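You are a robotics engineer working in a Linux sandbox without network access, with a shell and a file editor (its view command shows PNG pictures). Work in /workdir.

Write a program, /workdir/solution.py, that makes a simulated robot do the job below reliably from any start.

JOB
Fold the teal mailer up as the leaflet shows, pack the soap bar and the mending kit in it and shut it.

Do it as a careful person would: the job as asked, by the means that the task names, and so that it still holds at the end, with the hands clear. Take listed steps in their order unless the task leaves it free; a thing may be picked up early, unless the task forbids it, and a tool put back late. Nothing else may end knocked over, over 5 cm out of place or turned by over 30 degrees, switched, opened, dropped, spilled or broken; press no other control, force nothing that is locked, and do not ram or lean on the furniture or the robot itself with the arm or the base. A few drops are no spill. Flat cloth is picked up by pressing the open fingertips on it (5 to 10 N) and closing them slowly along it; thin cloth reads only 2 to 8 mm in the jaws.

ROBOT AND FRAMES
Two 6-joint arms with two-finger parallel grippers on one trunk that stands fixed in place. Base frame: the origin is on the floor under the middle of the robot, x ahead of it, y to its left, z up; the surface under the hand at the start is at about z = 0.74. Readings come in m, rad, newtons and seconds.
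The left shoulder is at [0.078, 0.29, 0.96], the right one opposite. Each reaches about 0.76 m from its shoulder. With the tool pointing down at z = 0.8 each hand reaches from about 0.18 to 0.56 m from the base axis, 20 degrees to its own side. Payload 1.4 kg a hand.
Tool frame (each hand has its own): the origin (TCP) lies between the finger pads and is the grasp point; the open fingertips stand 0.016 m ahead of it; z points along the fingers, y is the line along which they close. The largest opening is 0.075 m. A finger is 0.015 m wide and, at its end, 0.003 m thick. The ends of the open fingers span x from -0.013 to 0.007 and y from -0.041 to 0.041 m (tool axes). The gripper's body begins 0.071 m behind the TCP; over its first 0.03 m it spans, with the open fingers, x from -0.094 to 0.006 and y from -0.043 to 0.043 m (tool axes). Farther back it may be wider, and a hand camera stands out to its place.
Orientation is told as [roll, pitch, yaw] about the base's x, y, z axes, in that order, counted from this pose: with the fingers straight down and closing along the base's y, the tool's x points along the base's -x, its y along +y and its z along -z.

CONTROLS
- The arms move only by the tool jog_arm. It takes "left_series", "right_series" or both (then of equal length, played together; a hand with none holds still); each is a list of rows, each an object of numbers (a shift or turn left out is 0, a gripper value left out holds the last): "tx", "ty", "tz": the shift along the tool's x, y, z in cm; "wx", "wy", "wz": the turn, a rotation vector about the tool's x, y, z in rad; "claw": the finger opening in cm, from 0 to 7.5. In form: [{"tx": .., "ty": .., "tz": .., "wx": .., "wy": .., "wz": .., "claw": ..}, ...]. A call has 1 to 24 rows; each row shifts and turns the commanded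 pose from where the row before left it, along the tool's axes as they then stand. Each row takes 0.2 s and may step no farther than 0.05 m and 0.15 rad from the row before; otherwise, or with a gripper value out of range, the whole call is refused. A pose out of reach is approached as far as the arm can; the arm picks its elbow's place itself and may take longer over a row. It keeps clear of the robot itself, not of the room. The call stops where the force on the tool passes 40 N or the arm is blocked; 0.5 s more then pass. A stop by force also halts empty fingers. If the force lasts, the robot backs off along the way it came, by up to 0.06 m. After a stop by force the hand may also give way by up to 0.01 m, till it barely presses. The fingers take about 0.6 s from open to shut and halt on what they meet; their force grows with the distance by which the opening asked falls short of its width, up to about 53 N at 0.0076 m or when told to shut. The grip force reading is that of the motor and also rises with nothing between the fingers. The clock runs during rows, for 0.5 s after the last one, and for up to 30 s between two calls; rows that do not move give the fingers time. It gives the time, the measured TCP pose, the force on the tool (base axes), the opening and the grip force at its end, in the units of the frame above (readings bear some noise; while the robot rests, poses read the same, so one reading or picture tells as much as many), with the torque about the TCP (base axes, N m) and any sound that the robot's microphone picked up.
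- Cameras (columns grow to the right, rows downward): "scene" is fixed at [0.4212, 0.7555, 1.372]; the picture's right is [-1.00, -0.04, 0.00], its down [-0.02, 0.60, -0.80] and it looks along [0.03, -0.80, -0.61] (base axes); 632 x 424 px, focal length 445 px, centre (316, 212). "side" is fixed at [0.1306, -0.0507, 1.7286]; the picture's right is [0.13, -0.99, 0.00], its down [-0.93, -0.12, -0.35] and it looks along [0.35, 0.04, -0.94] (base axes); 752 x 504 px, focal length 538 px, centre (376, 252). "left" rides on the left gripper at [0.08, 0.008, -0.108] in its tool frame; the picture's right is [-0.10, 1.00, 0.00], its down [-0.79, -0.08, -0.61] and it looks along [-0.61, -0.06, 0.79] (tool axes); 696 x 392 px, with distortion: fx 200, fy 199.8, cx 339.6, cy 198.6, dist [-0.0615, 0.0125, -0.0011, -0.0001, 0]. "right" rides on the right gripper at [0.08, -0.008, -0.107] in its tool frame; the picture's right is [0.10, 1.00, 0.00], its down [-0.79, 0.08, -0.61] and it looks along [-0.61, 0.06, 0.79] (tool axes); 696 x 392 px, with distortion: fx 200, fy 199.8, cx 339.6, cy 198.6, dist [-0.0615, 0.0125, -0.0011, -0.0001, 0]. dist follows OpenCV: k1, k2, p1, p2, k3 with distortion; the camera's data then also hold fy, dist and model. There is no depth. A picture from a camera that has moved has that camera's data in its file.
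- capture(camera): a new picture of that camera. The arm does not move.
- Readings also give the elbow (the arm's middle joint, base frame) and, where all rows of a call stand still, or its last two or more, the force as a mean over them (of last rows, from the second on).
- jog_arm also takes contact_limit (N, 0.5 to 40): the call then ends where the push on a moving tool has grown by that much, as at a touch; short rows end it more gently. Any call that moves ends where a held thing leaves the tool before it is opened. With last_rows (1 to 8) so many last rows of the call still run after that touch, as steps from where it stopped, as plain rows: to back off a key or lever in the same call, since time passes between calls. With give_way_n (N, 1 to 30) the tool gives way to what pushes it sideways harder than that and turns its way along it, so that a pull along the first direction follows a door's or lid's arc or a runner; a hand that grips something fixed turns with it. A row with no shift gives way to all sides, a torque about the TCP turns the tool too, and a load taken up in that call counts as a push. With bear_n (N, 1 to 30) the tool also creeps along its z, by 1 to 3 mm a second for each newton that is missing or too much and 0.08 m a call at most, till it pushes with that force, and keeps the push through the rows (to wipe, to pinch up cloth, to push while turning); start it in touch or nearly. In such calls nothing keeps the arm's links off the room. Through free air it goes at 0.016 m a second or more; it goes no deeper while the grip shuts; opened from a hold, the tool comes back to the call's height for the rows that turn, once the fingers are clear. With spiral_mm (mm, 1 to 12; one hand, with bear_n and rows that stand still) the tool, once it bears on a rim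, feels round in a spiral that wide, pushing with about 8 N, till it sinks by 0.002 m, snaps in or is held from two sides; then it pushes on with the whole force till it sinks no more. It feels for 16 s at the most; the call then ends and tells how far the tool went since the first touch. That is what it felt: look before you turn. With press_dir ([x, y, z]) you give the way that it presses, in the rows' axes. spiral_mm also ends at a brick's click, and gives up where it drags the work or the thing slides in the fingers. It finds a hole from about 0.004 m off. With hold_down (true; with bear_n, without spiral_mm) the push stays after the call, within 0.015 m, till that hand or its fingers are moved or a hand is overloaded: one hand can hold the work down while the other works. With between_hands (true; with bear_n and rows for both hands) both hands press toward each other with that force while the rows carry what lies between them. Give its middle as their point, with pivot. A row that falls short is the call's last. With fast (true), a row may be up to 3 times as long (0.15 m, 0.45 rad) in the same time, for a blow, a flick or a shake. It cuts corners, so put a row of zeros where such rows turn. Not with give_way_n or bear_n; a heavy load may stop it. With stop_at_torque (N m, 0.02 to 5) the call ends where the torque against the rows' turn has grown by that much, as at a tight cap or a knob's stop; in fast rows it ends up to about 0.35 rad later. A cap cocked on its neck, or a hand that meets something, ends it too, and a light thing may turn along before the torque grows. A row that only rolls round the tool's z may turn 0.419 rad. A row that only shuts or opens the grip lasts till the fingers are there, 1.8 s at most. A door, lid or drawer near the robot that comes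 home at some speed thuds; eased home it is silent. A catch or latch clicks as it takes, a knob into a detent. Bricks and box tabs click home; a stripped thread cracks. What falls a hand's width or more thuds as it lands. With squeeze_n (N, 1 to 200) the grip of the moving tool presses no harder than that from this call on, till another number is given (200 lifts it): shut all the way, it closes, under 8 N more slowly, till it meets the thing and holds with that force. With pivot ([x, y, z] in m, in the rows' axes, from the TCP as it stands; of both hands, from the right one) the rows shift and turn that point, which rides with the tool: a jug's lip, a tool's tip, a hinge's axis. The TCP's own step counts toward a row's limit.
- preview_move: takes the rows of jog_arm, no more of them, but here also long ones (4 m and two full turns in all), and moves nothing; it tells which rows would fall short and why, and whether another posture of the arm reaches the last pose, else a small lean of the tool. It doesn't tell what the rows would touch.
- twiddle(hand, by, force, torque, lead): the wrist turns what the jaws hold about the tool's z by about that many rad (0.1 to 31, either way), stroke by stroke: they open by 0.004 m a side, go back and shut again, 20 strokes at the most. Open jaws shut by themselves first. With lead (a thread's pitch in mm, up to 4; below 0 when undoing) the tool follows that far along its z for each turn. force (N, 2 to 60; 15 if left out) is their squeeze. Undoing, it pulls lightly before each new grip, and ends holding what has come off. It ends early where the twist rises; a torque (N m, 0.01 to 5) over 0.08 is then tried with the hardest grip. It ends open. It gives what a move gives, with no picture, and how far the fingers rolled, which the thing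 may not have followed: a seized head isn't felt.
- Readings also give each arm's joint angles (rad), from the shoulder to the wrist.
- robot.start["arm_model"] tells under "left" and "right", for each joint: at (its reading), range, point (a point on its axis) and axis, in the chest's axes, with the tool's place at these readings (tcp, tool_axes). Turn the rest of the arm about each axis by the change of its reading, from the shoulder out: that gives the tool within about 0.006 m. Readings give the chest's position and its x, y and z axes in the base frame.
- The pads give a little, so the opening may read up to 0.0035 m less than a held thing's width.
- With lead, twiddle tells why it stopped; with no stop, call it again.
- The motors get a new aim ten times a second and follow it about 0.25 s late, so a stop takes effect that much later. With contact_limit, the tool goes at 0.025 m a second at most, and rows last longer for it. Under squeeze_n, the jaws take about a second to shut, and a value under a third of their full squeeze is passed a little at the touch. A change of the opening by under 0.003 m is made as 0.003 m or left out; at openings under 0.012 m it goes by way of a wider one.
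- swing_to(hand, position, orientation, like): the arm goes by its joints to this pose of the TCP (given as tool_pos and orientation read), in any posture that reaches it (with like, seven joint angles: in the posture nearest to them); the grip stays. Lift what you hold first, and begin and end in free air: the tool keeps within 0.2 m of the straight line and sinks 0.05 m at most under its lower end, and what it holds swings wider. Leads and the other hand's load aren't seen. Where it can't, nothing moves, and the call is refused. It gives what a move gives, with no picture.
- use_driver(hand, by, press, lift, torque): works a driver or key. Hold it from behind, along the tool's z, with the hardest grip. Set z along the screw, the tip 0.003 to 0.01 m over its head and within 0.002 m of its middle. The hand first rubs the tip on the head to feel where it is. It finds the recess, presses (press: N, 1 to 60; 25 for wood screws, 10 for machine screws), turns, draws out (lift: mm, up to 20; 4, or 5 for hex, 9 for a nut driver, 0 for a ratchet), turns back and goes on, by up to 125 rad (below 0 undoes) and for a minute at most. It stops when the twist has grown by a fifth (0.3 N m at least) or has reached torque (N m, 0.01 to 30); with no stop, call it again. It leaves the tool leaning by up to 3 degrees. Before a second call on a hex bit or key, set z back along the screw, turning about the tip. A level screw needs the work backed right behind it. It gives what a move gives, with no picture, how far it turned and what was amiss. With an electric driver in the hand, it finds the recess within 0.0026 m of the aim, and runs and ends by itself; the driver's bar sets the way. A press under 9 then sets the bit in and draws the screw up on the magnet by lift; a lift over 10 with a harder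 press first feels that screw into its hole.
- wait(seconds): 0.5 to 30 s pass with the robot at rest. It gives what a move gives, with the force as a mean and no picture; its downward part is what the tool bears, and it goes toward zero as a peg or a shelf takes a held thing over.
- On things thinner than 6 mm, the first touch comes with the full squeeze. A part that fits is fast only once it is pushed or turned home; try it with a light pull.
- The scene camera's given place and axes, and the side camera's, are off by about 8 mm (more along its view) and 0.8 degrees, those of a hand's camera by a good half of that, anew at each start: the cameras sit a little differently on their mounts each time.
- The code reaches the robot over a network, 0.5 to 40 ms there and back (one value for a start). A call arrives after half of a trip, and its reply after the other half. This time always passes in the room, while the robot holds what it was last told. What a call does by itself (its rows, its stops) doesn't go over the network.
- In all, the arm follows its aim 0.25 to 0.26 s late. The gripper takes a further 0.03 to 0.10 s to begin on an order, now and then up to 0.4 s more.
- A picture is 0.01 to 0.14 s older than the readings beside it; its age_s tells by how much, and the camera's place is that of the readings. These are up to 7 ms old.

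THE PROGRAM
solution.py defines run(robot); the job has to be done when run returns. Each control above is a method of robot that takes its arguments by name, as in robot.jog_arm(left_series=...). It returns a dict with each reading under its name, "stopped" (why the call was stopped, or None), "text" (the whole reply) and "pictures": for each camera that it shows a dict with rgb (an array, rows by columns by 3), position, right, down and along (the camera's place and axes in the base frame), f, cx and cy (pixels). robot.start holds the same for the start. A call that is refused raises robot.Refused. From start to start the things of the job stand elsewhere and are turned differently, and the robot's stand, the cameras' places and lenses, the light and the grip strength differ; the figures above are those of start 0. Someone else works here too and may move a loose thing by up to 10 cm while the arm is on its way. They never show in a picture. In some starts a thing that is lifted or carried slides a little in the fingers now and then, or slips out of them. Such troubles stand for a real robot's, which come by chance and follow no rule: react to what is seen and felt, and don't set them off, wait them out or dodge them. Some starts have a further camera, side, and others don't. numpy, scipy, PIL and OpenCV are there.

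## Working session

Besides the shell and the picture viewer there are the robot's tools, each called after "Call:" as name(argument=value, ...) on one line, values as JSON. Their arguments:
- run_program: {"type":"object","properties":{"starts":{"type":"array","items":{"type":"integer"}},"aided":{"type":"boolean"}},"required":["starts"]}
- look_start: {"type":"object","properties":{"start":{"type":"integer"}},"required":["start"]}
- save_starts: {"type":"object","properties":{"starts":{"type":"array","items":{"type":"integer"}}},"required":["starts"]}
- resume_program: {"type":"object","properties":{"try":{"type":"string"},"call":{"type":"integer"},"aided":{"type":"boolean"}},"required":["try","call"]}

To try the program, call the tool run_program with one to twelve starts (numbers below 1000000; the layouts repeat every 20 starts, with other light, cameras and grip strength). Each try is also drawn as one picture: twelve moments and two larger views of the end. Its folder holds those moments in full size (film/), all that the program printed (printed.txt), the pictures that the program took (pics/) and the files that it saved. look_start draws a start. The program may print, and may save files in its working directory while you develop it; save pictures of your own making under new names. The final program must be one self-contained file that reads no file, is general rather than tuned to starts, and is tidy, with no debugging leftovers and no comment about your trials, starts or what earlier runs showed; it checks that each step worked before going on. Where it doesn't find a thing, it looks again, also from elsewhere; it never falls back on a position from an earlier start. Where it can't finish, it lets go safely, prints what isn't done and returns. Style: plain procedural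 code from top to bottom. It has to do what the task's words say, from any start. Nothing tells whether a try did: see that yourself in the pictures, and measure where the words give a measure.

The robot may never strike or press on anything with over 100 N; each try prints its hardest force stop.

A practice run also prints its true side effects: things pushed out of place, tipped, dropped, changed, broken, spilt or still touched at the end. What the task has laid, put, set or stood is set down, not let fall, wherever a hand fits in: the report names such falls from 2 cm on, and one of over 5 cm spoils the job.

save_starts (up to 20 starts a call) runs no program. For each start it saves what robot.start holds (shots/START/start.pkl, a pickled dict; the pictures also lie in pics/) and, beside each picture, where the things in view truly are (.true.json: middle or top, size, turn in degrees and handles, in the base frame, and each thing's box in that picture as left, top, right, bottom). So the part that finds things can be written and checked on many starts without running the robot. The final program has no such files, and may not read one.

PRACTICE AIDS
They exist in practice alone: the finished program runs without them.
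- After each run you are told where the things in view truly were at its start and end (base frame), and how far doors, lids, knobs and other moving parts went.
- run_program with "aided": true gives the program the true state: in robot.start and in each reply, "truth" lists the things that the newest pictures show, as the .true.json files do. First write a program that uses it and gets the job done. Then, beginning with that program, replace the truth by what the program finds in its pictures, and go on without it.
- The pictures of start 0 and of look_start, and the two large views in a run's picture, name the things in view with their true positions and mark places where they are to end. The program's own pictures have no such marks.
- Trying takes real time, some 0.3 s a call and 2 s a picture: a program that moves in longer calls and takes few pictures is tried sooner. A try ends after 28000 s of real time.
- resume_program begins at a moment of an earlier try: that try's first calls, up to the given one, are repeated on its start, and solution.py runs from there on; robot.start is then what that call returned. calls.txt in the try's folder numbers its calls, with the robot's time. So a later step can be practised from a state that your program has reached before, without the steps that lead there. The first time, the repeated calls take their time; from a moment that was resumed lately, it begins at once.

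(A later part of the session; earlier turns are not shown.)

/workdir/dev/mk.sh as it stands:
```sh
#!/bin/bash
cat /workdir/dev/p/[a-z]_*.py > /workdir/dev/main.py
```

```bash
cd /workdir; cat dev/p/d_steps.py
```

```text
# ---------------------------------------------------------------- holding and sliding the mailer

def down(force):
    return vec(0, 0, -force)


def sideways(s, lean=25):
    """Jaws closing along u and the camera outward: the hand fits between front and back wall."""
    return leaning(s, lean, 90, -90)


def bear_down(s, point, axes, force, claw=0, tip=TIP):
    """Come down on a place from above and go on pressing it."""
    touch = pose(point, axes, claw, tip=tip)
    move({s: [shifted(touch, 0, 0, max(90 - point[2], 30)), shifted(touch, 0, 0, 11)]})
    move({s: [touch, pose(point, axes, claw, down(force), tip)]}, speed=40, turn=0.3)


def lift_off(s, height=90):
    move({s: [shifted(aim(s), 0, 0, 0), shifted(aim(s), 0, 0, height)]}, speed=80)


def beside(s):
    """Where a hand turns its body inward before it reaches into the box."""
    return pose((-25, s * 150, 125), sideways(s))


def hold_floor(s, u=5, v=40, lean=27):
    move({s: beside(s)})
    bear_down(s, (u, s * v, CARD), sideways(s, lean), 21)


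def release_floor(s):
    lift_off(s)
    move({s: beside(s)})


def curl(s):
    return fold(("top", s)) + fold(("inner", s))


def side_done(s):
    """An outer wall stays upright only while its inner wall is locked."""
    return fold(("outer", s)) > 84 and curl(s) > 140


def drag_contact(s, turn):
    """Where and how a hand bears on the mailer to slide it: point, axes, opening and tip."""
    if side_done(s):
        return vec(0, s * 83, 67), sideways(s, 20), 50, (-3, 0, 16)
    if max(fold("back"), fold("front")) > 20:
        return vec(0, s * 118, CARD), sideways(s, 30), 0, TIP
    frame = rz(-S.belief[2] - turn / 2)
    wish = frame @ vec(0, s * 80, 0) + vec(400 - S.belief[0], -S.belief[1], 0) @ rz(S.belief[2]) * 0.4
    choices = np.clip(wish, (-35, -135, CARD), (35, 135, CARD)), np.clip(wish, (-90, -65, CARD), (190, 65, CARD))
    return min(choices, key=lambda p: np.linalg.norm(p - wish)), frame @ upright(s, 20, 10), 0, TIP


def drag(x, force=4.5):
    """Slide the mailer toward its place square before the robot, with both hands bearing on it."""
    turn = np.clip(-S.belief[2], -50, 50)
    contacts = {s: drag_contact(s, turn) for s in SIDES}

    def along(s, share, height=0, push=0, pull=0):
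        point, axes, claw, tip = contacts[s]
        way = from_base(vec(x, 0, TABLE_Z))
        here, there = (rz(turn * t) @ point + way * t for t in (share, share + 0.01))
        return pose(here + (0, 0, height), rz(turn * share) @ axes, claw, down(push) + pull * unit(there - here), tip)

    move({s: [along(s, 0, 125 - contacts[s][0][2]), along(s, 0, 30)] for s in SIDES})
    glance(*SIDES)
    move({s: [along(s, 0), along(s, 0, push=force)] for s in SIDES}, speed=40, turn=0.3)
    move({s: [along(s, t, 0, force, 0.55 * force) for t in np.linspace(0, 1, 6)] for s in SIDES}, speed=60, turn=0.3)
    ends = {s: along(s, 1, 0, force, 0.55 * force) for s in SIDES}
    behind = {s: (ends[s].place + ends[s].axes @ TIP - fingertips(s)) * (1, 1, 0) for s in SIDES}
    move({s: ends[s]._replace(place=ends[s].place + np.clip(behind[s], -15, 15)) for s in SIDES}, speed=40)
    move({s: [along(s, 1, push=2), along(s, 1), along(s, 1, 125 - contacts[s][0][2])] for s in SIDES}, speed=80)
    S.belief[:3] = x, 0, S.belief[2] + turn
    survey(slack=10)


def bring_to(x):
    for leeway in (22, 14, 14, 18, 18, 22, 26):
        if (abs(S.belief[:3] - (x, 0, 0)) < (leeway, leeway, leeway / 3)).all():
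            return
        drag(x)
    raise Trouble("the mailer does not slide to its place")


# ---------------------------------------------------------------- the front and back walls

def curl_flaps():
    """Bend the ends of both side flaps up a little, so that a finger gets under them."""
    def outer_finger(s, v, z, inward=0, downward=0):
        return pose((0, s * v, z), upright(s, 8, 5), 75, (0, -s * inward, -downward), (5, s * 37.5, 16))

    def arc(s, angle, force, radius=67):
        return outer_finger(s, 151.4 + radius * cosd(angle), radius * sind(angle), force * cosd(angle), force * sind(angle))

    move({s: [outer_finger(s, 229, 60), outer_finger(s, 229, 25)] for s in SIDES}, rest=1)
    glance(*SIDES)
    move({s: [outer_finger(s, 229, 0), outer_finger(s, 229, 0, 0, 4), outer_finger(s, 218, 0, 6, 3),
              outer_finger(s, 218, 0, 5, 2)] for s in SIDES}, speed=40, turn=0.3)
    move({s: [outer_finger(s, 217, 12, 5)] + [arc(s, a, 6) for a in (25, 40, 55, 66, 55, 40)]
          + [arc(s, 28, 3), arc(s, 22, 0, 80), outer_finger(s, 232, 70)] for s in SIDES}, speed=60)
    expect({name: angle for s in SIDES for name, angle in ((("top", s), 14), (("inner", s), 4))})


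def flap_grip(claw=0, back=0):
    axes = upright(RIGHT, 52, 8)
    return pose(vec(0, -196, 27) - back * axes[:, 2], axes, claw)


def pinch_flap():
    """Take the end of the right side flap by its faces."""
    def lower_finger(v, z):
        return pose((0, -v, z), upright(RIGHT, 52, 8), 26, tip=(0, -13, 16))

    move({RIGHT: [lower_finger(245, 70), lower_finger(238, 25)]}, rest=1)
    glance(RIGHT)
    move({RIGHT: [lower_finger(230, 4), lower_finger(210, 4), lower_finger(200, 18), flap_grip()]}, speed=40, turn=0.3, rest=3)
    if opening(RIGHT) < 1:
        raise Trouble("the side flap is not in the fingers")


def tip_blank(u, angles, turn=0.35):
    """Tilt the blank, held by its flap, about the line across it at u."""
    move({RIGHT: [turned(flap_grip(), vec(u, 0, 0), ry(-angle)) for angle in angles]}, turn=turn)


def release_flap():
    move({RIGHT: aim(RIGHT)._replace(opening=30)}, rest=2)
    move({RIGHT: [flap_grip(30, 50), pose((-10, -240, 95), upright(RIGHT, 45), 30)]})


def on_wall(end, angle, radius, v, axes, force=0, gap=4):
    """Shut fingers pushing the back (end +1) or front (-1) wall inward, where it stands at an angle."""
    up, inward = vec(end * cosd(angle), 0, sind(angle)), vec(-end * sind(angle), 0, cosd(angle))
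    return pose(vec(end * 54, v, CARD / 2) + radius * up - gap * inward, axes, 0, force * inward)


def raise_back_wall():
    """Get the left fingers under the lid, then fold the back wall far over, as it springs halfway back."""
    grounded = fold("back") < 30
    move({LEFT: [pose((90, 250, 90), upright(LEFT, 30, 10)), pose((165, 175, 45), rz(8) @ upright(LEFT, 52, 8))]})
    if grounded:
        pinch_flap()
        tip_blank(-116, (8, 18))
    move({LEFT: [pose((170, v, z), rz(6) @ upright(LEFT, tilt, 2)) for v, z, tilt in
                 ((140, 25, 55), (100, 25, 62), (55, 25, 66), (55, 45, 66))]}, speed=80)
    if grounded:
        tip_blank(-116, (10, 6))
        release_flap()
    axes = leaning(RIGHT, 40, 0, -90)
    move({RIGHT: pose((-25, -150, 110), leaning(RIGHT, 30, 30, -45))})
    bear_down(RIGHT, (-22, -15, CARD), axes, 20)
    push = [on_wall(1, angle, radius, v, upright(LEFT, tilt, pitch), force, gap)
            for angle, radius, v, tilt, pitch, force, gap in (
                (35, 115, 55, 66, 2, 1, 8), (50, 112, 55, 66, 0, 1.2, 8), (65, 108, 55, 66, 0, 1.5, 8),
                (75, 100, 50, 65, 0, 1.7, 8), (85, 70, 45, 65, 0, 2.2, 8), (100, 55, 45, 62, 0, 3, 8),
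                (115, 55, 45, 60, 0, 3.5, 6), (135, 50, 45, 52, 0, 6, 4), (145, 50, 45, 42, -3, 11, 4),
                (154, 50, 45, 33, -7, 16, 4), (163, 50, 45, 26, -10, 21, 4), (168, 50, 45, 26, -10, 23, 4))]
    ease = [on_wall(1, a, 50, 45, upright(LEFT, np.interp(a, (120, 160), (58, 28)), np.interp(a, (135, 160), (0, -10))),
                    max(a - 90, 0) / 7) for a in range(160, 55, -10)]
    for path, speed in ((push, 50), (ease, 25)):
        move({LEFT: path, RIGHT: [pose((-22, -15, CARD), axes, 0, (np.clip(-0.7 * p.wrench[0], 0, 3), 0, -20)) for p in path]},
             speed=speed, turn=0.35, rest=1)
    move({LEFT: [pose((100, 120, 50), upright(LEFT, 58)), pose((100, 190, 70), upright(LEFT, 50, 5)),
                 pose((20, 220, 120), upright(LEFT, 35, 8))]})
    lift_off(RIGHT, 70)
    move({RIGHT: pose((-35, -150, 120), leaning(RIGHT, 30, 30, -45))})
    expect({"back": 82, "lid": -21, ("back ear", LEFT): -34, ("back ear", RIGHT): -34, ("wing", LEFT): 15})


def start_front_wall():
    """Hold the front wall down and tilt the rest up about its crease, so that its edge stays off the table."""
    move({LEFT: pose((-70, 110, 100), leaning(LEFT, 22, 30, -60))})
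    bear_down(LEFT, (-78, 35, CARD), leaning(LEFT, 25, 20, -90), 14)
    pinch_flap()
    tip_blank(-54, (12, 24, 36, 44, 52))
    tip_blank(-54, (40, 30, 22), turn=0.25)
    lift_off(LEFT, 50)
    tip_blank(-54, (12, 2))
    release_flap()
    move({LEFT: pose((-70, 120, 110), leaning(LEFT, 22, 30, -60))})
    expect({"front": 21})


def raise_front_wall():
    def on_front(angle, force=0):
        return on_wall(-1, angle, 52, np.interp(angle, (100, 140), (35, 48)),
                       leaning(LEFT, np.interp(angle, (145, 160), (42, 36)), np.interp(angle, (100, 140), (25, 40)), -90), force, 4.5)

    hold_floor(RIGHT, 16, 48, 35)
    axes = leaning(LEFT, 38, 25, -90)
    move({LEFT: [pose((-90, 120, 110), leaning(LEFT, 30, 30, -60)), pose((-135, 40, 80), axes), pose((-138, 30, 35), axes)]}, rest=1)
    glance(LEFT)
    move({LEFT: [pose((-127, 27, 7), axes), on_front(15)]}, speed=80)
    move({LEFT: [on_front(angle, force) for angle, force in ((35, 1.9), (55, 2.5), (75, 3.2), (90, 3.7), (105, 4.2), (120, 4.7),
                                                             (132, 5), (145, 10), (154, 15), (163, 20), (168, 22))]},
         speed=60, turn=0.3, rest=1)
    move({LEFT: [on_front(a, max(a - 90, 0) / 7) for a in range(160, 55, -10)]}, speed=25)
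    move({LEFT: [pose((-110, 60, 90), leaning(LEFT, 30, 25, -90)), pose((-80, 150, 120), leaning(LEFT, 25, 40, -45))]})
    release_floor(RIGHT)
    expect({"front": 87, ("front ear", LEFT): -40, ("front ear", RIGHT): -40})


# ---------------------------------------------------------------- the ears and the sides

WALL = {1: "back", -1: "front"}


def moment(angle, length):
    """About what a crease of this length takes to bend, in N mm."""
    return 0.032 * length * min(angle, 0.35 * angle + 7.8)


def turn_ear(s, end):
    """Sweep one ear in, nearly flat against its wall, so that it springs back to square."""
    axes, height, radius = (leaning(s, 55, 40, 30), 13, 40) if end > 0 else (upright(s, 55, 5), 19, 36)
    wall = fold(WALL[end])
    up, inward, outward = vec(end * cosd(wall), 0, sind(wall)), vec(-end * sind(wall), 0, cosd(wall)), vec(0, s, 0)

    def on_ear(angle, effort=1.0):
        along, ahead = cosd(angle) * outward + sind(angle) * inward, cosd(angle) * inward - sind(angle) * outward
        return pose(vec(end * 54, s * 85, CARD / 2) + height * up + radius * along - 8 * ahead, axes, 0,
                    effort * moment(angle, 56) / radius * ahead)

    move({s: [pose((end * 112, s * 160, 75), axes), pose((end * 112, s * 118, height), axes)]})
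    last = [on_ear(160, 1.5), on_ear(166, 1.8)] if end > 0 else []
    move({s: [on_ear(-30, 0)] + [on_ear(a) for a in (0, 25, 50, 75, 100, 120, 135, 150)] + last}, speed=60, turn=0.3, rest=1)
    move({s: [on_ear(a, max(a - 80, 0) / 70) for a in range(150, 50, -15)]}, speed=30)
    move({s: shifted(on_ear(50, 0), 0, s * 45, 55)})
    expect({(WALL[end] + " ear", s): 87, WALL[end]: wall - 5})


def open_ears(s):
    return [end for end in (1, -1) if fold((WALL[end] + " ear", s)) < 78]


def turn_ears(s):
    hold_floor(-s)
    move({s: pose((-10, s * 200, 95), upright(s, 45, 5))}, rest=1)
    glance(s)
    for end in open_ears(s):
        turn_ear(s, end)
    release_floor(-s)


def leaning_walls():
    return [end for end in (1, -1) if fold(WALL[end]) < 85]


def right_walls(s):
    """Push the walls that lean outward back upright."""
    for end in leaning_walls():
        axes, height = (upright(s, 68, 5), 30) if end > 0 else (leaning(s, 50, 60, -60), 40)

        def outside(u, v, force=0):
            return pose((end * u, s * v, height), axes, 0, (-end * force, 0, 0))

        clear = max(90, 72 + height * cosd(fold(WALL[end])) / max(sind(fold(WALL[end])), 0.5))
        move({s: [shifted(outside(clear + 10, 165), 0, 0, 35), outside(clear + 5, 110), outside(clear, 62)]})
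        move({s: [outside(70, 62, 1), outside(58, 62, 3)]}, speed=40, rest=1)
        move({s: [outside(70, 62), outside(90, 62)]}, speed=30)
        move({s: [outside(95, 110), shifted(outside(80, 170), 0, 0, 40)]})
        expect({WALL[end]: 88})


def straighten_walls():
    hold_floor(LEFT)
    move({RIGHT: pose((-10, -200, 95), upright(RIGHT, 45, 5))}, rest=1)
    glance(RIGHT)
    right_walls(RIGHT)
    release_floor(LEFT)


def roll_side(s):
    """Raise an outer wall, roll its inner wall down over the ears and pinch the two till the tabs click."""
    def on_flap(outer, inner, tilt, claw, radius, inward, downward, pitch=22):
        v = 88 + 63.4 * cosd(outer) + 6.6 * cosd(outer + inner / 2) + radius * cosd(outer + inner) + 1.5 * sind(outer + inner)
        z = 1.5 + 63.4 * sind(outer) + 6.6 * sind(outer + inner / 2) + radius * sind(outer + inner) - 1.5 * cosd(outer + inner)
        claw = min((90.5 - v) / cosd(tilt), 75) if claw is None else claw
        return pose((-8, s * v, z), upright(s, tilt, pitch), claw, (0, -s * inward, -downward), (0, -s * claw / 2, 16))

    def astride(z, claw, tilt):
        return pose((0, s * 90, z), upright(s, tilt, 22), claw, tip=(0, s * claw / 2, 16))

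    hold_floor(-s)
    axes, clicks = upright(s, 55, 8), S.clicks
    move({s: [pose((-8, s * 230, 85), axes), pose((-8, s * 238, 30), axes)]}, rest=1)
    glance(s)
    move({s: [pose((-8, s * 232, 6), axes), pose((-8, s * 208, 6), axes)]}, speed=40, turn=0.3)
    move({s: [on_flap(15, 25, 55, 0, 50, 0, -1, 8), on_flap(40, 25, 55, 0, 48, 1, -1, 10),
              on_flap(65, 30, 55, 40, 45, 1.5, 0, 14), on_flap(90, 40, 55, 65, 42, 2, 0, 18)]}, speed=50, turn=0.4)
    move({s: [on_flap(92, 65, 50, None, 42, 2, 1), on_flap(92, 90, 38, None, 42, 2.5, 1.5),
              on_flap(90, 115, 27, None, 42, 3, 1.5), on_flap(90, 140, 16, None, 42, 3, 1.5)]}, speed=50, turn=0.4)
    move({s: [astride(25, 36, 8), astride(9, 38, 3)]}, speed=30, turn=0.3)
    move({s: [astride(9, claw, 2) for claw in (30, 24, 18, 12)] + [astride(9, 9, 2)._replace(opening=0)]}, speed=15, rest=3)
    layers = round(opening(s) / CARD)
    move({s: aim(s)._replace(opening=30)}, rest=3)
    move({s: shifted(aim(s), 0, 0, 90)})
    if layers == 3 and S.clicks < clicks + 2:
        top = pose((0, s * 84, 67), sideways(s, 25), 50, tip=(-3, 0, 16))
        move({s: [shifted(top, -10, s * 25, 40), shifted(top, 0, 0, 12)]})
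        for force in (5, 10, 16):
            if S.clicks < clicks + 2:
                move({s: [top, top._replace(wrench=np.r_[down(force), 0, 0, 0])]}, speed=40, rest=1)
        lift_off(s, 35)
    move({s: pose((-25, s * 160, 125), aim(s).axes, 50)})
    release_floor(-s)
    S.folds[[INDEX["front ear", s], INDEX["back ear", s]]] = 90
    expect({("outer", s): 90, ("top", s): 81, ("inner", s): 98})


# ---------------------------------------------------------------- the soap and the kit

def find_item(name):
    """An item's x, y and yaw in the base frame, roughly."""
    def best(views, *others):
        return min([spot_item(view, name) for view in views] + list(others), key=lambda found: found[0])

    error, place = best(S.views)
    if error > 0.07:
        error, place = best([take(camera) for camera in S.fixed_cameras], (error, place))
    for x, y in ((330, 300), (430, 380), (400, 200)):
        if error < 0.15:
            break
        move({s: square_to_robot(x, s * y, 190, upright(s, 5, 10)) for s in SIDES}, rest=1)
        error, place = best([take(s) for s in SIDES])
        move({s: ready(s) for s in SIDES})
    if error > 0.15:
        raise Trouble(f"the {name} is not to be seen")
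    return place


def over_item(s, place, height, claw=75):
    """The hand over an item's middle, its jaws across the item."""
    return square_to_robot(*place[:2], height, rz(place[2]) @ upright(s, 0, 22), claw)


def handier_end(s, place):
    """Of the two ways to face an item, the one that strains the arm less."""
    def strain(place):
        joints, miss = joints_for(s, *over_item(s, place, 100)[:2], S.arms[s].aim)
        return miss + abs(joints[5])

    return min((vec(*place[:2], (place[2] + turn + 180) % 360 - 180) for turn in (0, 180)), key=strain)


def check_held(s, name):
    if abs(opening(s) - ITEMS[name][1]) > 5:
        raise Trouble(f"the {name} is not in the fingers")


def pick_up(s, name, place):
    """Hover over an item till a look confirms its place, then take it."""
    for height in (110, 60, 60, 60, 60):
        place = handier_end(s, place)
        move({s: over_item(s, place, height)}, rest=1)
        error, seen = spot_item(take(s), name)
        if error > 0.15:
            raise Trouble(f"the {name} is no longer where it was")
        settled = height < 100 and error < 0.06 and np.linalg.norm(seen[:2] - place[:2]) < 12
        place = vec(*seen[:2], place[2] + (seen[2] - place[2] + 90) % 180 - 90)
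        if settled:
            break
    else:
        raise Trouble(f"the {name} does not lie as it can be taken")
    move({s: [over_item(s, place, 35), over_item(s, place, 5)]}, speed=60)
    move({s: over_item(s, place, 5, 0)}, rest=3, squeeze_n=30)
    check_held(s, name)
    move({s: over_item(s, place, 20, 0)}, speed=60)
    return place


def put_down(s, name, goal):
    check_held(s, name)
    move({s: [goal, goal._replace(wrench=np.r_[down(2), 0, 0, 0])]}, speed=40)
    move({s: goal._replace(opening=ITEMS[name][1] + 8)}, rest=2, squeeze_n=200)
    move({s: shifted(aim(s), 0, 0, 30)}, speed=80)


def make_room(name):
    """Move an item aside that lies where the blank and the hands need room."""
    place = find_item(name)
    s, (length, width, _) = (LEFT if place[1] > 0 else RIGHT), ITEMS[name]
    if abs(place[1]) - abs(length * sind(place[2]) / 2) - abs(width * cosd(place[2]) / 2) > 285:
        return
    spot = vec(np.clip(place[0], 390, 480), s * 345, 0)
    blank = to_base(np.vstack([panel_points(S.folds), *panel_corners(S.folds)]))
    if np.linalg.norm(blank[:, :2] - spot[:2], axis=1).min() < 60:
        return
    place = pick_up(s, name, place)
    move({s: [over_item(s, place + t * (spot - place), 20, 0) for t in (0.33, 0.67, 1)]}, speed=100)
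    put_down(s, name, over_item(s, spot, 5, 0))
    move({s: over_item(s, spot, 110)})
    survey()


def slot(s):
    return vec(4, s * 30, CARD + 4)


def pack(name):
    """Set an item down on its own half of the mailer's floor."""
    place = find_item(name)
    s = LEFT if place[1] > 0 else RIGHT
    half = -s if s in S.packed.values() else s
    place = pick_up(s, name, place)
    goal = pose(slot(half), upright(s, 0, 22))
    stop = vec(S.belief[0] - 25, S.belief[1] + s * 200, S.belief[2])
    move({s: [over_item(s, place + t * (stop - place), 20, 0) for t in (0.33, 0.67, 1)]}, speed=120)
    check_held(s, name)
    move({s: [over_item(s, stop, 95, 0), shifted(goal, -29, 0, 88)]}, speed=120, rest=1)
    check_held(s, name)
    glance(-s)
    move({s: [shifted(goal, 0, 0, 78), shifted(goal, 0, 0, 30)]}, speed=80)
    put_down(s, name, goal)
    move({s: [shifted(aim(s), -20, 0, 70), shifted(aim(s), -30, s * 120, 100)]})
    S.packed[name] = half


# ---------------------------------------------------------------- the lid

LID_HINGE = vec(54, 0, 64.5)


def lid_axes(angle):
    """The directions along a panel that leans forward by an angle, and out of its inner face."""
    return vec(-sind(angle), 0, cosd(angle)), vec(-cosd(angle), 0, -sind(angle))


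def lid_lean():
    return fold("back") + fold("lid") - 90


def hold_item(s):
    axes = leaning(s, 25, 45, -90)
    move({s: pose((-30, s * 130, 125), axes)})
    bear_down(s, (-12, s * 30, 22), axes, 18)


def release_item(s):
    lift_off(s, 80)
    move({s: pose((-30, s * 140, 130), leaning(s, 25, 45, -70))})


def fold_wing(s):
    """Sweep a wing in and pinch it flat on the lid, so that it springs back to square."""
    def on_wing(angle, lid, claw=0, effort=1.3, radius=42, gap=3, hand=None):
        (up, inward), outward = lid_axes(lid), vec(0, s, 0)
        along, ahead = cosd(angle) * outward + sind(angle) * inward, cosd(angle) * inward - sind(angle) * outward
        return pose(LID_HINGE + 57 * up + 77 * outward + radius * along - gap * ahead,
                    ry(-(lid if hand is None else hand)) @ sideways(s, 70), claw,
                    effort * moment(max(angle, 0), 95) / radius * ahead, (0, -s * claw / 2, 16))

    hold_item(-s)
    glance(s)
    behind = on_wing(-20, min(lid_lean(), -10), effort=0, hand=-5)
    move({s: [shifted(behind, -60, s * 70, 10), shifted(behind, 0, s * 45, 0), behind]})
    move({s: [on_wing(angle, lid, claw, 1.6 if angle < 100 else 1.2) for angle, lid, claw in (
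        (10, -8, 0), (25, 2, 0), (45, 8, 20), (70, 7, 50), (90, 3, 60), (105, -3, 58), (120, -10, 50), (135, -14, 42))]},
        speed=50, turn=0.3)
    flat = on_wing(172, -14, 6, 0, 35, 0)
    move({s: flat._replace(opening=30)}, speed=30)
    move({s: flat._replace(opening=0)}, rest=3)
    move({s: [on_wing(145, -14, 42, 0.4), on_wing(130, -14, 52, 0.4), on_wing(110, -14, 60, 0.2), on_wing(85, -14, 60, 0)]}, speed=30)
    move({s: [shifted(aim(s), 0, s * 70, 10), pose((-20, s * 185, 140), upright(s, 25, 15))]})
    release_item(-s)
    expect({("wing", s): 92, "lid": -8})


def fold_tuck():
    """Take the tuck flap by its side edge and twist it forward."""
    def on_tuck(lid, tuck, claw=0, force=0, back=0):
        axes = ry(-lid - tuck) @ sideways(RIGHT, 55)
        point = LID_HINGE + 105 * lid_axes(lid)[0] + 28 * lid_axes(lid + tuck)[0] + (0, -40, 0)
        return pose(point - back * axes[:, 2], axes, claw, (force, 0, 0))

    hold_item(LEFT)
    glance(RIGHT)
    lid, tuck = lid_lean(), fold("tuck")
    move({RIGHT: [shifted(on_tuck(lid, tuck, 50, back=75), -30, -40, 0), on_tuck(lid, tuck, 50, back=60), on_tuck(lid, tuck, 50)]})
    move({RIGHT: on_tuck(lid, tuck)}, rest=3)
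    if opening(RIGHT) < 1:
        raise Trouble("the tuck flap is not in the fingers")
    move({RIGHT: [on_tuck(-8, a, force=1 + a / 40) for a in (20, 45, 70, 86) if a > tuck]}, turn=0.4, rest=2)
    move({RIGHT: [on_tuck(-5, 70, force=1), on_tuck(0, 45)]}, turn=0.4)
    move({RIGHT: on_tuck(0, 45, 30)}, rest=2)
    move({RIGHT: [on_tuck(0, 45, 30, back=70), pose((-20, -170, 200), leaning(RIGHT, 35, 60, -45), 30)]})
    release_item(LEFT)
    expect({"tuck": 38, "lid": 0})


def shut_lid():
    """With one finger on the lid and one on the tuck flap, steer the flap in behind the front wall."""
    def at_corner(lid, tuck, pitch=25, effort=1):
        (up, inward), (along, under) = lid_axes(lid), lid_axes(lid + tuck)
        point = LID_HINGE + 105 * up + 38 * along - 2.5 * under
        claw = np.clip((LID_HINGE - 2.5 * inward - point) @ inward / (vec(cosd(pitch), 0, sind(pitch)) @ inward), 40, 48)
        on_tuck = 4.5 * min(max(tuck - 30, 0), 0.35 * tuck + 7.8) / 38
        on_lid = max(0, 7 * min(lid, 0.35 * lid + 7.8) - on_tuck * (38 + 105 * cosd(tuck))) / 72
        return pose(point + (0, -18, 0), ry(-pitch) @ sideways(RIGHT, 20), claw,
                    effort * (on_tuck * under * (1 if lid > 40 else 0.4) + on_lid * inward), (0, claw / 2, 16))

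    def on_lid(lid, force, radius=72, claw=75):
        up, inward = lid_axes(lid)
        return pose(LID_HINGE + radius * up - 2.5 * inward + (0, -18, 0), ry(-25) @ sideways(RIGHT, 20), claw,
                    force * inward, (0, -claw / 2, 16))

    move({LEFT: pose((-20, 140, 130), leaning(LEFT, 30, 90, 45), 50)})
    bear_down(LEFT, (-8, 84, 69), leaning(LEFT, 35, 90, 90), 15, 50, (6, 0, 16))
    glance(RIGHT)
    behind = at_corner(min(lid_lean() - 8, -10), 30, 12, 0)
    move({RIGHT: [shifted(behind, -110, -130, 20), shifted(behind, -60, 0, 50), shifted(behind, 0, 0, 40), behind]})
    move({RIGHT: [at_corner(*step) for step in ((0, 33, 12), (10, 36, 15), (20, 38, 20), (35, 42), (45, 48), (50, 55))]}, speed=50)
    move({RIGHT: [at_corner(*step) for step in ((52, 63), (52, 70), (53, 85), (54, 100), (54, 110), (54, 117))]}, speed=30, rest=1)
    move({RIGHT: [at_corner(60, 113), at_corner(65, 106)]}, speed=30, rest=1)
    move({RIGHT: [on_lid(67, 3, 68, 60), on_lid(70, 3.5, 70), on_lid(76, 4), on_lid(82, 4), on_lid(90, 5)]}, speed=30, rest=2)
    move({RIGHT: [on_lid(90, 0), shifted(on_lid(90, 0), 0, 0, 50)]}, speed=30)
    move({RIGHT: shifted(aim(RIGHT), 0, -110, 15)})
    lift_off(LEFT, 55)
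    move({LEFT: pose((-20, 150, 135), leaning(LEFT, 30, 90, 45), 50)})
    expect({"lid": 91, "tuck": 88})
```

```bash
cd /workdir; cat dev/p/e_job.py; cat dev/l.sh; ls runs | tail -5; nproc; free -g
```

```text
# ---------------------------------------------------------------- the job

def back_off():
    """Open the hands and draw them out along their fingers, then up and aside."""
    for s in SIDES:
        move({s: shifted(aim(s), 0, 0, 0)}, squeeze_n=200)
        if opening(s) > 1:
            move({s: aim(s)._replace(opening=min(opening(s) + 18, 75))}, rest=2)
    for s in sorted(SIDES, key=lambda s: -fingertips(s)[2]):
        here = aim(s)
        if fingertips(s)[2] < 120:
            move({s: shifted(here, *(-60 * here.axes[:, 2]))}, speed=80)
        move({s: shifted(aim(s), 0, 0, max(125 - fingertips(s)[2], 0))})
        move({s: shifted(aim(s), 0, s * max(170 - s * fingertips(s)[1], 0), 0)})


def attempt(what, step, done, x, tries=4):
    """Work at a step, with the mailer slid to x, till a look shows it done."""
    for _ in range(tries):
        if done():
            return
        try:
            bring_to(x)
            step()
            survey()
        except Trouble as why:
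            print(f"Trouble with {what}: {why}.")
            back_off()
            S.loose = {panel.name for panel in PANELS[1:]}
            survey(slack=10)
    if not done():
        raise Trouble(f"{what} did not succeed")


def prepare():
    find_mailer()
    calibrate()
    S.flat_x = np.clip(S.belief[0] - 20, 347, 392)
    survey()
    for name in ITEMS:
        make_room(name)
    bring_to(S.flat_x)
    for name in ITEMS:
        make_room(name)


WALL_X, LID_X = 435, 400

STEPS = [
    ("curling the side flaps", curl_flaps, lambda: min(map(curl, SIDES)) > 9, None),
    ("raising the back wall", raise_back_wall, lambda: fold("back") > 68, None),
    ("starting the front wall", start_front_wall, lambda: fold("front") > 13, WALL_X),
    ("raising the front wall", raise_front_wall, lambda: fold("front") > 72, WALL_X),
    ("turning the left ears in", lambda: turn_ears(LEFT), lambda: not open_ears(LEFT), WALL_X),
    ("turning the right ears in", lambda: turn_ears(RIGHT), lambda: not open_ears(RIGHT), WALL_X),
    ("straightening the walls", straighten_walls, lambda: not leaning_walls(), WALL_X),
    ("rolling the right side", lambda: roll_side(RIGHT), lambda: side_done(RIGHT), WALL_X),
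    ("rolling the left side", lambda: roll_side(LEFT), lambda: side_done(LEFT), WALL_X),
    ("packing the soap bar", lambda: pack("soap bar"), lambda: "soap bar" in S.packed, LID_X),
    ("packing the mending kit", lambda: pack("mending kit"), lambda: "mending kit" in S.packed, LID_X),
    ("folding the left wing", lambda: fold_wing(LEFT), lambda: fold(("wing", LEFT)) > 84, LID_X),
    ("folding the right wing", lambda: fold_wing(RIGHT), lambda: fold(("wing", RIGHT)) > 84, LID_X),
    ("folding the tuck flap", fold_tuck, lambda: fold("tuck") > 25, LID_X),
    ("shutting the lid", shut_lid, lambda: fold("lid") > 85, LID_X)]


def run(robot):
    begin(robot)
    todo = list(STEPS)
    try:
        prepare()
        while todo:
            what, step, done, x = todo[0]
            attempt(what, step, done, x or S.flat_x)
            todo.pop(0)
        print("The mailer is folded, packed and shut.")
    except Trouble as why:
        print(f"Stopped: {why}. Not done: {', '.join(step[0] for step in todo)}.")
#!/bin/bash
# l.sh [run] [from-regex] [width]
d=$(ls -d /workdir/runs/${1}*/ | sort | tail -1); echo $d; sed -n "/${2:-.}/,\$p" $d/log.txt | cut -c1-${3:-200}
078_start0
079_start0
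080_start0
081_start0
082_start0
2
               total        used        free      shared  buff/cache   available
Mem:               3           0           3           0           0           3
Swap:              0           0           0
```

```bash
cd /workdir; dev/mk.sh; python -c "import sys; sys.path.insert(0,'dev'); import wrap"
```

```text
(no output)
```

Call:
run_program(starts=[0,1,2,3], aided=true)

```text
start 0: the program ran to its end; ended at 425 s after 214 calls; force stops 0; side effects: none; picture: runs/083_start0/film.png
truly, at the start (base frame, m): teal mailer middle [0.369, -0.019, 0.741], turned -100.0 degrees; soap bar middle [0.449, 0.33, 0.749], turned 41.0 degrees; teal mailer inside top [0.373, -0.02, 0.743], turned -100.0 degrees; mending kit middle [0.491, -0.334, 0.749], turned -180.0 degrees; teal mailer right outer wall middle [0.347, -0.137, 0.741], turned to -0.0 degrees (shut 90.0, open 0.0); teal mailer right front ear middle [0.266, -0.111, 0.741], turned to -0.0 degrees (shut 90.0, open 0.0); teal mailer right wall top middle [0.341, -0.171, 0.741], turned to 0.0 degrees (shut 90.0, open 0.0); teal mailer right inner wall middle [0.335, -0.205, 0.741], turned to 0.0 degrees (shut 90.0, open 0.0); teal mailer left front ear middle [0.306, 0.103, 0.741], turned to -0.0 degrees (shut 90.0, open 0.0); teal mailer right back ear middle [0.432, -0.141, 0.741], turned to 0.0 degrees (shut 90.0, open 0.0); teal mailer front wall middle [0.285, -0.004, 0.741], turned to 0.0 degrees (shut 90.0, open 0.0); teal mailer left wall top middle [0.397, 0.133, 0.741], turned to 0.0 degrees (shut 90.0, open 0.0); teal mailer left outer wall middle [0.391, 0.099, 0.741], turned to -0.0 degrees (shut 90.0, open 0.0); teal mailer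 left inner wall middle [0.403, 0.167, 0.741], turned to 0.0 degrees (shut 90.0, open 0.0); teal mailer back wall middle [0.453, -0.035, 0.741], turned to -0.0 degrees (shut 90.0, open 0.0); teal mailer right lid wing middle [0.518, -0.148, 0.741], turned to 0.0 degrees (shut 90.0, open 0.0)
truly, at the end (base frame, m): teal mailer middle [0.418, 0.006, 0.741], turned -95.0 degrees; soap bar middle [0.446, 0.346, 0.749], turned 0.0 degrees; teal mailer inside top [0.422, 0.005, 0.743], turned -95.0 degrees; mending kit middle [0.491, -0.334, 0.749], turned -180.0 degrees; teal mailer right inner wall middle [0.4, -0.181, 0.753], turned to 2.6 degrees (shut 90.0, open 0.0); teal mailer left front ear middle [0.394, 0.095, 0.773], turned to 85.5 degrees (shut 90.0, open 0.0); teal mailer left inner wall middle [0.435, 0.192, 0.752], turned to 11.0 degrees (shut 90.0, open 0.0); teal mailer right wall top middle [0.403, -0.148, 0.742], turned to 15.4 degrees (shut 90.0, open 0.0); teal mailer right front ear middle [0.378, -0.078, 0.773], turned to 85.8 degrees (shut 90.0, open 0.0); teal mailer right lid wing middle [0.51, -0.103, 0.847], turned to -0.0 degrees (shut 90.0, open 0.0); teal mailer left wall top middle [0.432, 0.16, 0.742], turned to 7.0 degrees (shut 90.0, open 0.0); teal mailer right back ear middle [0.454, -0.086, 0.779], turned to 81.4 degrees (shut 90.0, open 0.0); teal mailer right outer wall middle [0.407, -0.114, 0.742], turned to 0.0 degrees (shut 90.0, open 0.0); teal mailer left outer wall middle [0.429, 0.125, 0.742], turned to 0.1 degrees (shut 90.0, open 0.0); teal mailer left lid wing middle [0.522, 0.095, 0.85], turned to 19.7 degrees (shut 90.0, open 0.0); teal mailer left back ear middle [0.47, 0.088, 0.779], turned to 84.4 degrees (shut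 90.0, open 0.0)
truly, parts that move: teal mailer right outer wall turns from 90 (shut) to 0 (open) degrees: -0 at the start, -0.1 to 7.3 on the way, 0 at the end; teal mailer right front ear turns from 90 (shut) to 0 (open) degrees: -0 at the start, -78.3 to 164.8 on the way, 85.8 at the end; teal mailer right wall top turns from 90 (shut) to 0 (open) degrees: 0 at the start, 0 to 32.6 on the way, 15.4 at the end; teal mailer right inner wall turns from 90 (shut) to 0 (open) degrees: 0 at the start, 0 to 11.9 on the way, 2.6 at the end; teal mailer left front ear turns from 90 (shut) to 0 (open) degrees: -0 at the start, -78.3 to 164.2 on the way, 85.5 at the end; teal mailer right back ear turns from 90 (shut) to 0 (open) degrees: 0 at the start, -1 to 158.3 on the way, 81.4 at the end; teal mailer front wall turns from 90 (shut) to 0 (open) degrees: 0 at the start, 0 to 161.6 on the way, 87.6 at the end; teal mailer left wall top turns from 90 (shut) to 0 (open) degrees: 0 at the start, 0 to 7.9 on the way, 7 at the end
Stopped: straightening the walls did not succeed. Not done: straightening the walls, rolling the right side, rolling the left side, packing the soap bar, packing the mending kit, folding the left wing, folding the right wing, folding the tuck flap, shutting the lid.

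start 1: the program ran to its end; ended at 820 s after 410 calls; force stops 2, the hardest at 40 N; side effects: none; picture: runs/083_start1/film.png
truly, at the start (base frame, m): teal mailer middle [0.387, 0.164, 0.741], turned -119.0 degrees; soap bar middle [0.389, 0.405, 0.749], turned -18.0 degrees; teal mailer inside top [0.391, 0.162, 0.743], turned -119.0 degrees; mending kit middle [0.44, -0.246, 0.749], turned 104.0 degrees; teal mailer left front ear middle [0.365, 0.3, 0.741], turned to -0.0 degrees (shut 90.0, open 0.0); teal mailer front wall middle [0.312, 0.205, 0.741], turned to 0.0 degrees (shut 90.0, open 0.0); teal mailer left outer wall middle [0.445, 0.269, 0.741], turned to -0.0 degrees (shut 90.0, open 0.0); teal mailer left wall top middle [0.461, 0.3, 0.741], turned to 0.0 degrees (shut 90.0, open 0.0); teal mailer left inner wall middle [0.478, 0.33, 0.741], turned to 0.0 degrees (shut 90.0, open 0.0); teal mailer right front ear middle [0.261, 0.109, 0.741], turned to -0.0 degrees (shut 90.0, open 0.0); teal mailer left back ear middle [0.513, 0.219, 0.741], turned to 0.0 degrees (shut 90.0, open 0.0); teal mailer back wall middle [0.462, 0.123, 0.741], turned to -0.0 degrees (shut 90.0, open 0.0); teal mailer right outer wall middle [0.33, 0.058, 0.741], turned to -0.0 degrees (shut 90.0, open 0.0); teal mailer right wall top middle [0.313, 0.028, 0.741], turned to 0.0 degrees (shut 90.0, open 0.0); teal mailer right back ear middle [0.409, 0.028, 0.741], turned to 0.0 degrees (shut 90.0, open 0.0); teal mailer right inner wall middle [0.297, -0.002, 0.741], turned to 0.0 degrees (shut 90.0, open 0.0)
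truly, at the end (base frame, m): teal mailer middle [0.453, -0.015, 0.741], turned -94.0 degrees; soap bar middle [0.389, 0.405, 0.749], turned -18.0 degrees; teal mailer inside top [0.457, -0.015, 0.743], turned -94.0 degrees; mending kit middle [0.435, -0.333, 0.749], turned -179.0 degrees; teal mailer left inner wall middle [0.46, 0.111, 0.794], turned to 57.4 degrees (shut 90.0, open 0.0); teal mailer right wall top middle [0.447, -0.1, 0.805], turned to 81.0 degrees (shut 90.0, open 0.0); teal mailer left wall top middle [0.462, 0.132, 0.769], turned to 54.1 degrees (shut 90.0, open 0.0); teal mailer right lid wing middle [0.521, -0.12, 0.854], turned to -0.0 degrees (shut 90.0, open 0.0); teal mailer right outer wall middle [0.447, -0.104, 0.773], turned to 89.6 degrees (shut 90.0, open 0.0); teal mailer left front ear middle [0.427, 0.074, 0.772], turned to 83.2 degrees (shut 90.0, open 0.0); teal mailer right inner wall middle [0.448, -0.096, 0.775], turned to 98.3 degrees (shut 90.0, open 0.0); teal mailer left lid wing middle [0.525, 0.079, 0.857], turned to 21.4 degrees (shut 90.0, open 0.0); teal mailer left outer wall middle [0.46, 0.102, 0.754], turned to 22.4 degrees (shut 90.0, open 0.0); teal mailer left back ear middle [0.489, 0.068, 0.772], turned to 88.0 degrees (shut 90.0, open 0.0); teal mailer front wall middle [0.398, -0.012, 0.773], turned to 88.4 degrees (shut 90.0, open 0.0); teal mailer lid middle [0.527, -0.02, 0.854], turned to -18.2 degrees (shut 90.0, open 0.0)
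truly, parts that move: teal mailer left front ear turns from 90 (shut) to 0 (open) degrees: -0 at the start, -78.5 to 161.8 on the way, 83.2 at the end; teal mailer front wall turns from 90 (shut) to 0 (open) degrees: 0 at the start, 0 to 161.6 on the way, 88.4 at the end; teal mailer left outer wall turns from 90 (shut) to 0 (open) degrees: -0 at the start, -0.3 to 90.4 on the way, 22.4 at the end; teal mailer left wall top turns from 90 (shut) to 0 (open) degrees: 0 at the start, 0 to 99.5 on the way, 54.1 at the end; teal mailer left inner wall turns from 90 (shut) to 0 (open) degrees: 0 at the start, 0 to 110.6 on the way, 57.4 at the end; teal mailer right front ear turns from 90 (shut) to 0 (open) degrees: -0 at the start, -78.5 to 169.5 on the way, 89.5 at the end; teal mailer left back ear turns from 90 (shut) to 0 (open) degrees: 0 at the start, -77.9 to 172 on the way, 88 at the end; teal mailer back wall turns from 90 (shut) to 0 (open) degrees: -0 at the start, -1.7 to 161.7 on the way, 88.1 at the end
Trouble with raising the back wall: a move was cut short: stopped in row 7 (right hand): the force on the tool passed its limit at 40 N (the readings are from after the stop); the commanded pose is now the measured one.
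Trouble with raising the back wall: a move was cut short: stopped in row 8 (right hand): the force on the tool passed its limit at 40 N (the readings are from after the stop); the commanded pose is now the measured one.
Trouble with rolling the left side: the mailer is not as it was.
Trouble with rolling the left side: the mailer is not as it was.
Trouble with packing the soap bar: the mailer is not as it was.
Trouble with packing the soap bar: the mailer is not as it was.
Trouble with packing the soap bar: the mailer is not as it was.
Trouble with packing the soap bar: the mailer is not as it was.
Stopped: packing the soap bar did not succeed. Not done: packing the soap bar, packing the mending kit, folding the left wing, folding the right wing, folding the tuck flap, shutting the lid.

start 2: the program ran to its end; ended at 30 s after 30 calls; force stops 0; side effects: none; picture: runs/083_start2/film.png
truly, at the start (base frame, m): teal mailer middle [0.393, -0.157, 0.741], turned -78.0 degrees; soap bar middle [0.365, 0.246, 0.749], turned 29.0 degrees; teal mailer inside top [0.397, -0.156, 0.743], turned -78.0 degrees; mending kit middle [0.381, -0.439, 0.749], turned 48.0 degrees; teal mailer left front ear middle [0.288, -0.069, 0.741], turned to -0.0 degrees (shut 90.0, open 0.0); teal mailer left inner wall middle [0.353, 0.028, 0.741], turned to 0.0 degrees (shut 90.0, open 0.0); teal mailer left wall top middle [0.36, -0.006, 0.741], turned to 0.0 degrees (shut 90.0, open 0.0); teal mailer left outer wall middle [0.368, -0.04, 0.741], turned to -0.0 degrees (shut 90.0, open 0.0); teal mailer front wall middle [0.31, -0.175, 0.741], turned to 0.0 degrees (shut 90.0, open 0.0); teal mailer left back ear middle [0.452, -0.033, 0.741], turned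 to 0.0 degrees (shut 90.0, open 0.0); teal mailer back wall middle [0.477, -0.139, 0.741], turned to -0.0 degrees (shut 90.0, open 0.0); teal mailer left lid wing middle [0.538, -0.023, 0.741], turned to 0.0 degrees (shut 90.0, open 0.0); teal mailer right front ear middle [0.334, -0.281, 0.741], turned to -0.0 degrees (shut 90.0, open 0.0); teal mailer right outer wall middle [0.418, -0.274, 0.741], turned to -0.0 degrees (shut 90.0, open 0.0); teal mailer lid middle [0.559, -0.121, 0.741], turned to -0.0 degrees (shut 90.0, open 0.0); teal mailer right inner wall middle [0.433, -0.342, 0.741], turned to 0.0 degrees (shut 90.0, open 0.0)
truly, at the end (base frame, m): teal mailer middle [0.393, -0.157, 0.741], turned -78.0 degrees; soap bar middle [0.274, 0.243, 0.749], turned 21.0 degrees; teal mailer inside top [0.397, -0.156, 0.743], turned -78.0 degrees; mending kit middle [0.381, -0.439, 0.749], turned 48.0 degrees; teal mailer right front ear middle [0.334, -0.281, 0.741], turned to -0.0 degrees (shut 90.0, open 0.0); teal mailer right outer wall middle [0.418, -0.274, 0.741], turned to -0.0 degrees (shut 90.0, open 0.0); teal mailer right wall top middle [0.426, -0.309, 0.741], turned to 0.0 degrees (shut 90.0, open 0.0); teal mailer front wall middle [0.31, -0.175, 0.741], turned to 0.0 degrees (shut 90.0, open 0.0); teal mailer right inner wall middle [0.433, -0.342, 0.741], turned to 0.0 degrees (shut 90.0, open 0.0); teal mailer right back ear middle [0.498, -0.246, 0.741], turned to 0.0 degrees (shut 90.0, open 0.0); teal mailer back wall middle [0.477, -0.139, 0.741], turned to -0.0 degrees (shut 90.0, open 0.0); teal mailer left inner wall middle [0.353, 0.028, 0.741], turned to 0.0 degrees (shut 90.0, open 0.0); teal mailer left front ear middle [0.288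, -0.069, 0.741], turned to -0.0 degrees (shut 90.0, open 0.0); teal mailer left wall top middle [0.36, -0.006, 0.741], turned to 0.0 degrees (shut 90.0, open 0.0); teal mailer left outer wall middle [0.368, -0.04, 0.741], turned to -0.0 degrees (shut 90.0, open 0.0); teal mailer right lid wing middle [0.58, -0.219, 0.741], turned to 0.0 degrees (shut 90.0, open 0.0)
truly, parts that move: teal mailer left front ear turns from 90 (shut) to 0 (open) degrees: -0 at the start, -0 to -0 on the way, -0 at the end; teal mailer left inner wall turns from 90 (shut) to 0 (open) degrees: 0 at the start, 0 to 0 on the way, 0 at the end; teal mailer left wall top turns from 90 (shut) to 0 (open) degrees: 0 at the start, 0 to 0 on the way, 0 at the end; teal mailer left outer wall turns from 90 (shut) to 0 (open) degrees: -0 at the start, -0 to -0 on the way, -0 at the end; teal mailer front wall turns from 90 (shut) to 0 (open) degrees: 0 at the start, 0 to 0 on the way, 0 at the end; teal mailer left back ear turns from 90 (shut) to 0 (open) degrees: 0 at the start, 0 to 0 on the way, 0 at the end; teal mailer back wall turns from 90 (shut) to 0 (open) degrees: -0 at the start, -0 to -0 on the way, -0 at the end; teal mailer left lid wing turns from 90 (shut) to 0 (open) degrees: 0 at the start, 0 to 0 on the way, 0 at the end
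Stopped: a move was cut short: a row fell short. Not done: curling the side flaps, raising the back wall, starting the front wall, raising the front wall, turning the left ears in, turning the right ears in, straightening the walls, rolling the right side, rolling the left side, packing the soap bar, packing the mending kit, folding the left wing, folding the right wing, folding the tuck flap, shutting the lid.

start 3: the program ran to its end; ended at 109 s after 82 calls; force stops 0; side effects: mailer is still touched; picture: runs/083_start3/film.png
truly, at the start (base frame, m): teal mailer middle [0.275, 0.007, 0.741], turned -104.0 degrees; soap bar middle [0.402, 0.251, 0.749], turned -63.0 degrees; teal mailer inside top [0.279, 0.006, 0.743], turned -104.0 degrees; mending kit middle [0.37, -0.348, 0.749], turned 110.0 degrees; teal mailer left outer wall middle [0.303, 0.123, 0.741], turned to -0.0 degrees (shut 90.0, open 0.0); teal mailer left wall top middle [0.311, 0.157, 0.741], turned to 0.0 degrees (shut 90.0, open 0.0); teal mailer left back ear middle [0.382, 0.092, 0.741], turned to 0.0 degrees (shut 90.0, open 0.0); teal mailer left inner wall middle [0.319, 0.19, 0.741], turned to 0.0 degrees (shut 90.0, open 0.0); teal mailer left front ear middle [0.219, 0.132, 0.741], turned to -0.0 degrees (shut 90.0, open 0.0); teal mailer right wall top middle [0.238, -0.144, 0.741], turned to 0.0 degrees (shut 90.0, open 0.0); teal mailer right back ear middle [0.331, -0.119, 0.741], turned to 0.0 degrees (shut 90.0, open 0.0); teal mailer right inner wall middle [0.23, -0.177, 0.741], turned to 0.0 degrees (shut 90.0, open 0.0); teal mailer right outer wall middle [0.247, -0.11, 0.741], turned to -0.0 degrees (shut 90.0, open 0.0); teal mailer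 back wall middle [0.358, -0.014, 0.741], turned to -0.0 degrees (shut 90.0, open 0.0); teal mailer front wall middle [0.192, 0.027, 0.741], turned to 0.0 degrees (shut 90.0, open 0.0); teal mailer left lid wing middle [0.463, 0.064, 0.741], turned to 0.0 degrees (shut 90.0, open 0.0)
truly, at the end (base frame, m): teal mailer middle [0.336, -0.014, 0.741], turned -97.0 degrees; soap bar middle [0.397, 0.341, 0.749], turned 0.0 degrees; teal mailer inside top [0.34, -0.014, 0.743], turned -97.0 degrees; mending kit middle [0.37, -0.348, 0.749], turned 110.0 degrees; teal mailer front wall middle [0.251, -0.004, 0.742], turned to 1.3 degrees (shut 90.0, open 0.0); teal mailer back wall middle [0.421, -0.024, 0.742], turned to 0.5 degrees (shut 90.0, open 0.0); teal mailer right outer wall middle [0.322, -0.133, 0.742], turned to 0.6 degrees (shut 90.0, open 0.0); teal mailer right front ear middle [0.24, -0.112, 0.743], turned to 1.1 degrees (shut 90.0, open 0.0); teal mailer left front ear middle [0.265, 0.104, 0.742], turned to 0.3 degrees (shut 90.0, open 0.0); teal mailer left outer wall middle [0.35, 0.105, 0.742], turned to 0.2 degrees (shut 90.0, open 0.0); teal mailer right back ear middle [0.407, -0.132, 0.742], turned to 0.2 degrees (shut 90.0, open 0.0); teal mailer right wall top middle [0.318, -0.168, 0.743], turned to 15.5 degrees (shut 90.0, open 0.0); teal mailer left back ear middle [0.432, 0.084, 0.742], turned to 0.2 degrees (shut 90.0, open 0.0); teal mailer left wall top middle [0.354, 0.14, 0.743], turned to 14.0 degrees (shut 90.0, open 0.0); teal mailer left lid wing middle [0.516, 0.065, 0.749], turned to 18.0 degrees (shut 90.0, open 0.0); teal mailer right inner wall middle [0.314, -0.2, 0.754], turned to 3.2 degrees (shut 90.0, open 0.0)
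truly, parts that move: teal mailer left outer wall turns from 90 (shut) to 0 (open) degrees: -0 at the start, -0.2 to 0.2 on the way, 0.2 at the end; teal mailer left wall top turns from 90 (shut) to 0 (open) degrees: 0 at the start, 0 to 14.4 on the way, 14 at the end; teal mailer left back ear turns from 90 (shut) to 0 (open) degrees: 0 at the start, 0 to 0.2 on the way, 0.2 at the end; teal mailer left inner wall turns from 90 (shut) to 0 (open) degrees: 0 at the start, 0 to 5.6 on the way, 5.5 at the end; teal mailer left front ear turns from 90 (shut) to 0 (open) degrees: -0 at the start, -0 to 0.3 on the way, 0.3 at the end; teal mailer right wall top turns from 90 (shut) to 0 (open) degrees: 0 at the start, 0 to 33.3 on the way, 15.5 at the end; teal mailer right back ear turns from 90 (shut) to 0 (open) degrees: 0 at the start, 0 to 0.2 on the way, 0.2 at the end; teal mailer right inner wall turns from 90 (shut) to 0 (open) degrees: 0 at the start, 0 to 12.5 on the way, 3.2 at the end
Trouble with raising the back wall: a move was cut short: a row fell short.
Stopped: a move was cut short: a row fell short. Not done: raising the back wall, starting the front wall, raising the front wall, turning the left ears in, turning the right ears in, straightening the walls, rolling the right side, rolling the left side, packing the soap bar, packing the mending kit, folding the left wing, folding the right wing, folding the tuck flap, shutting the lid.
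```

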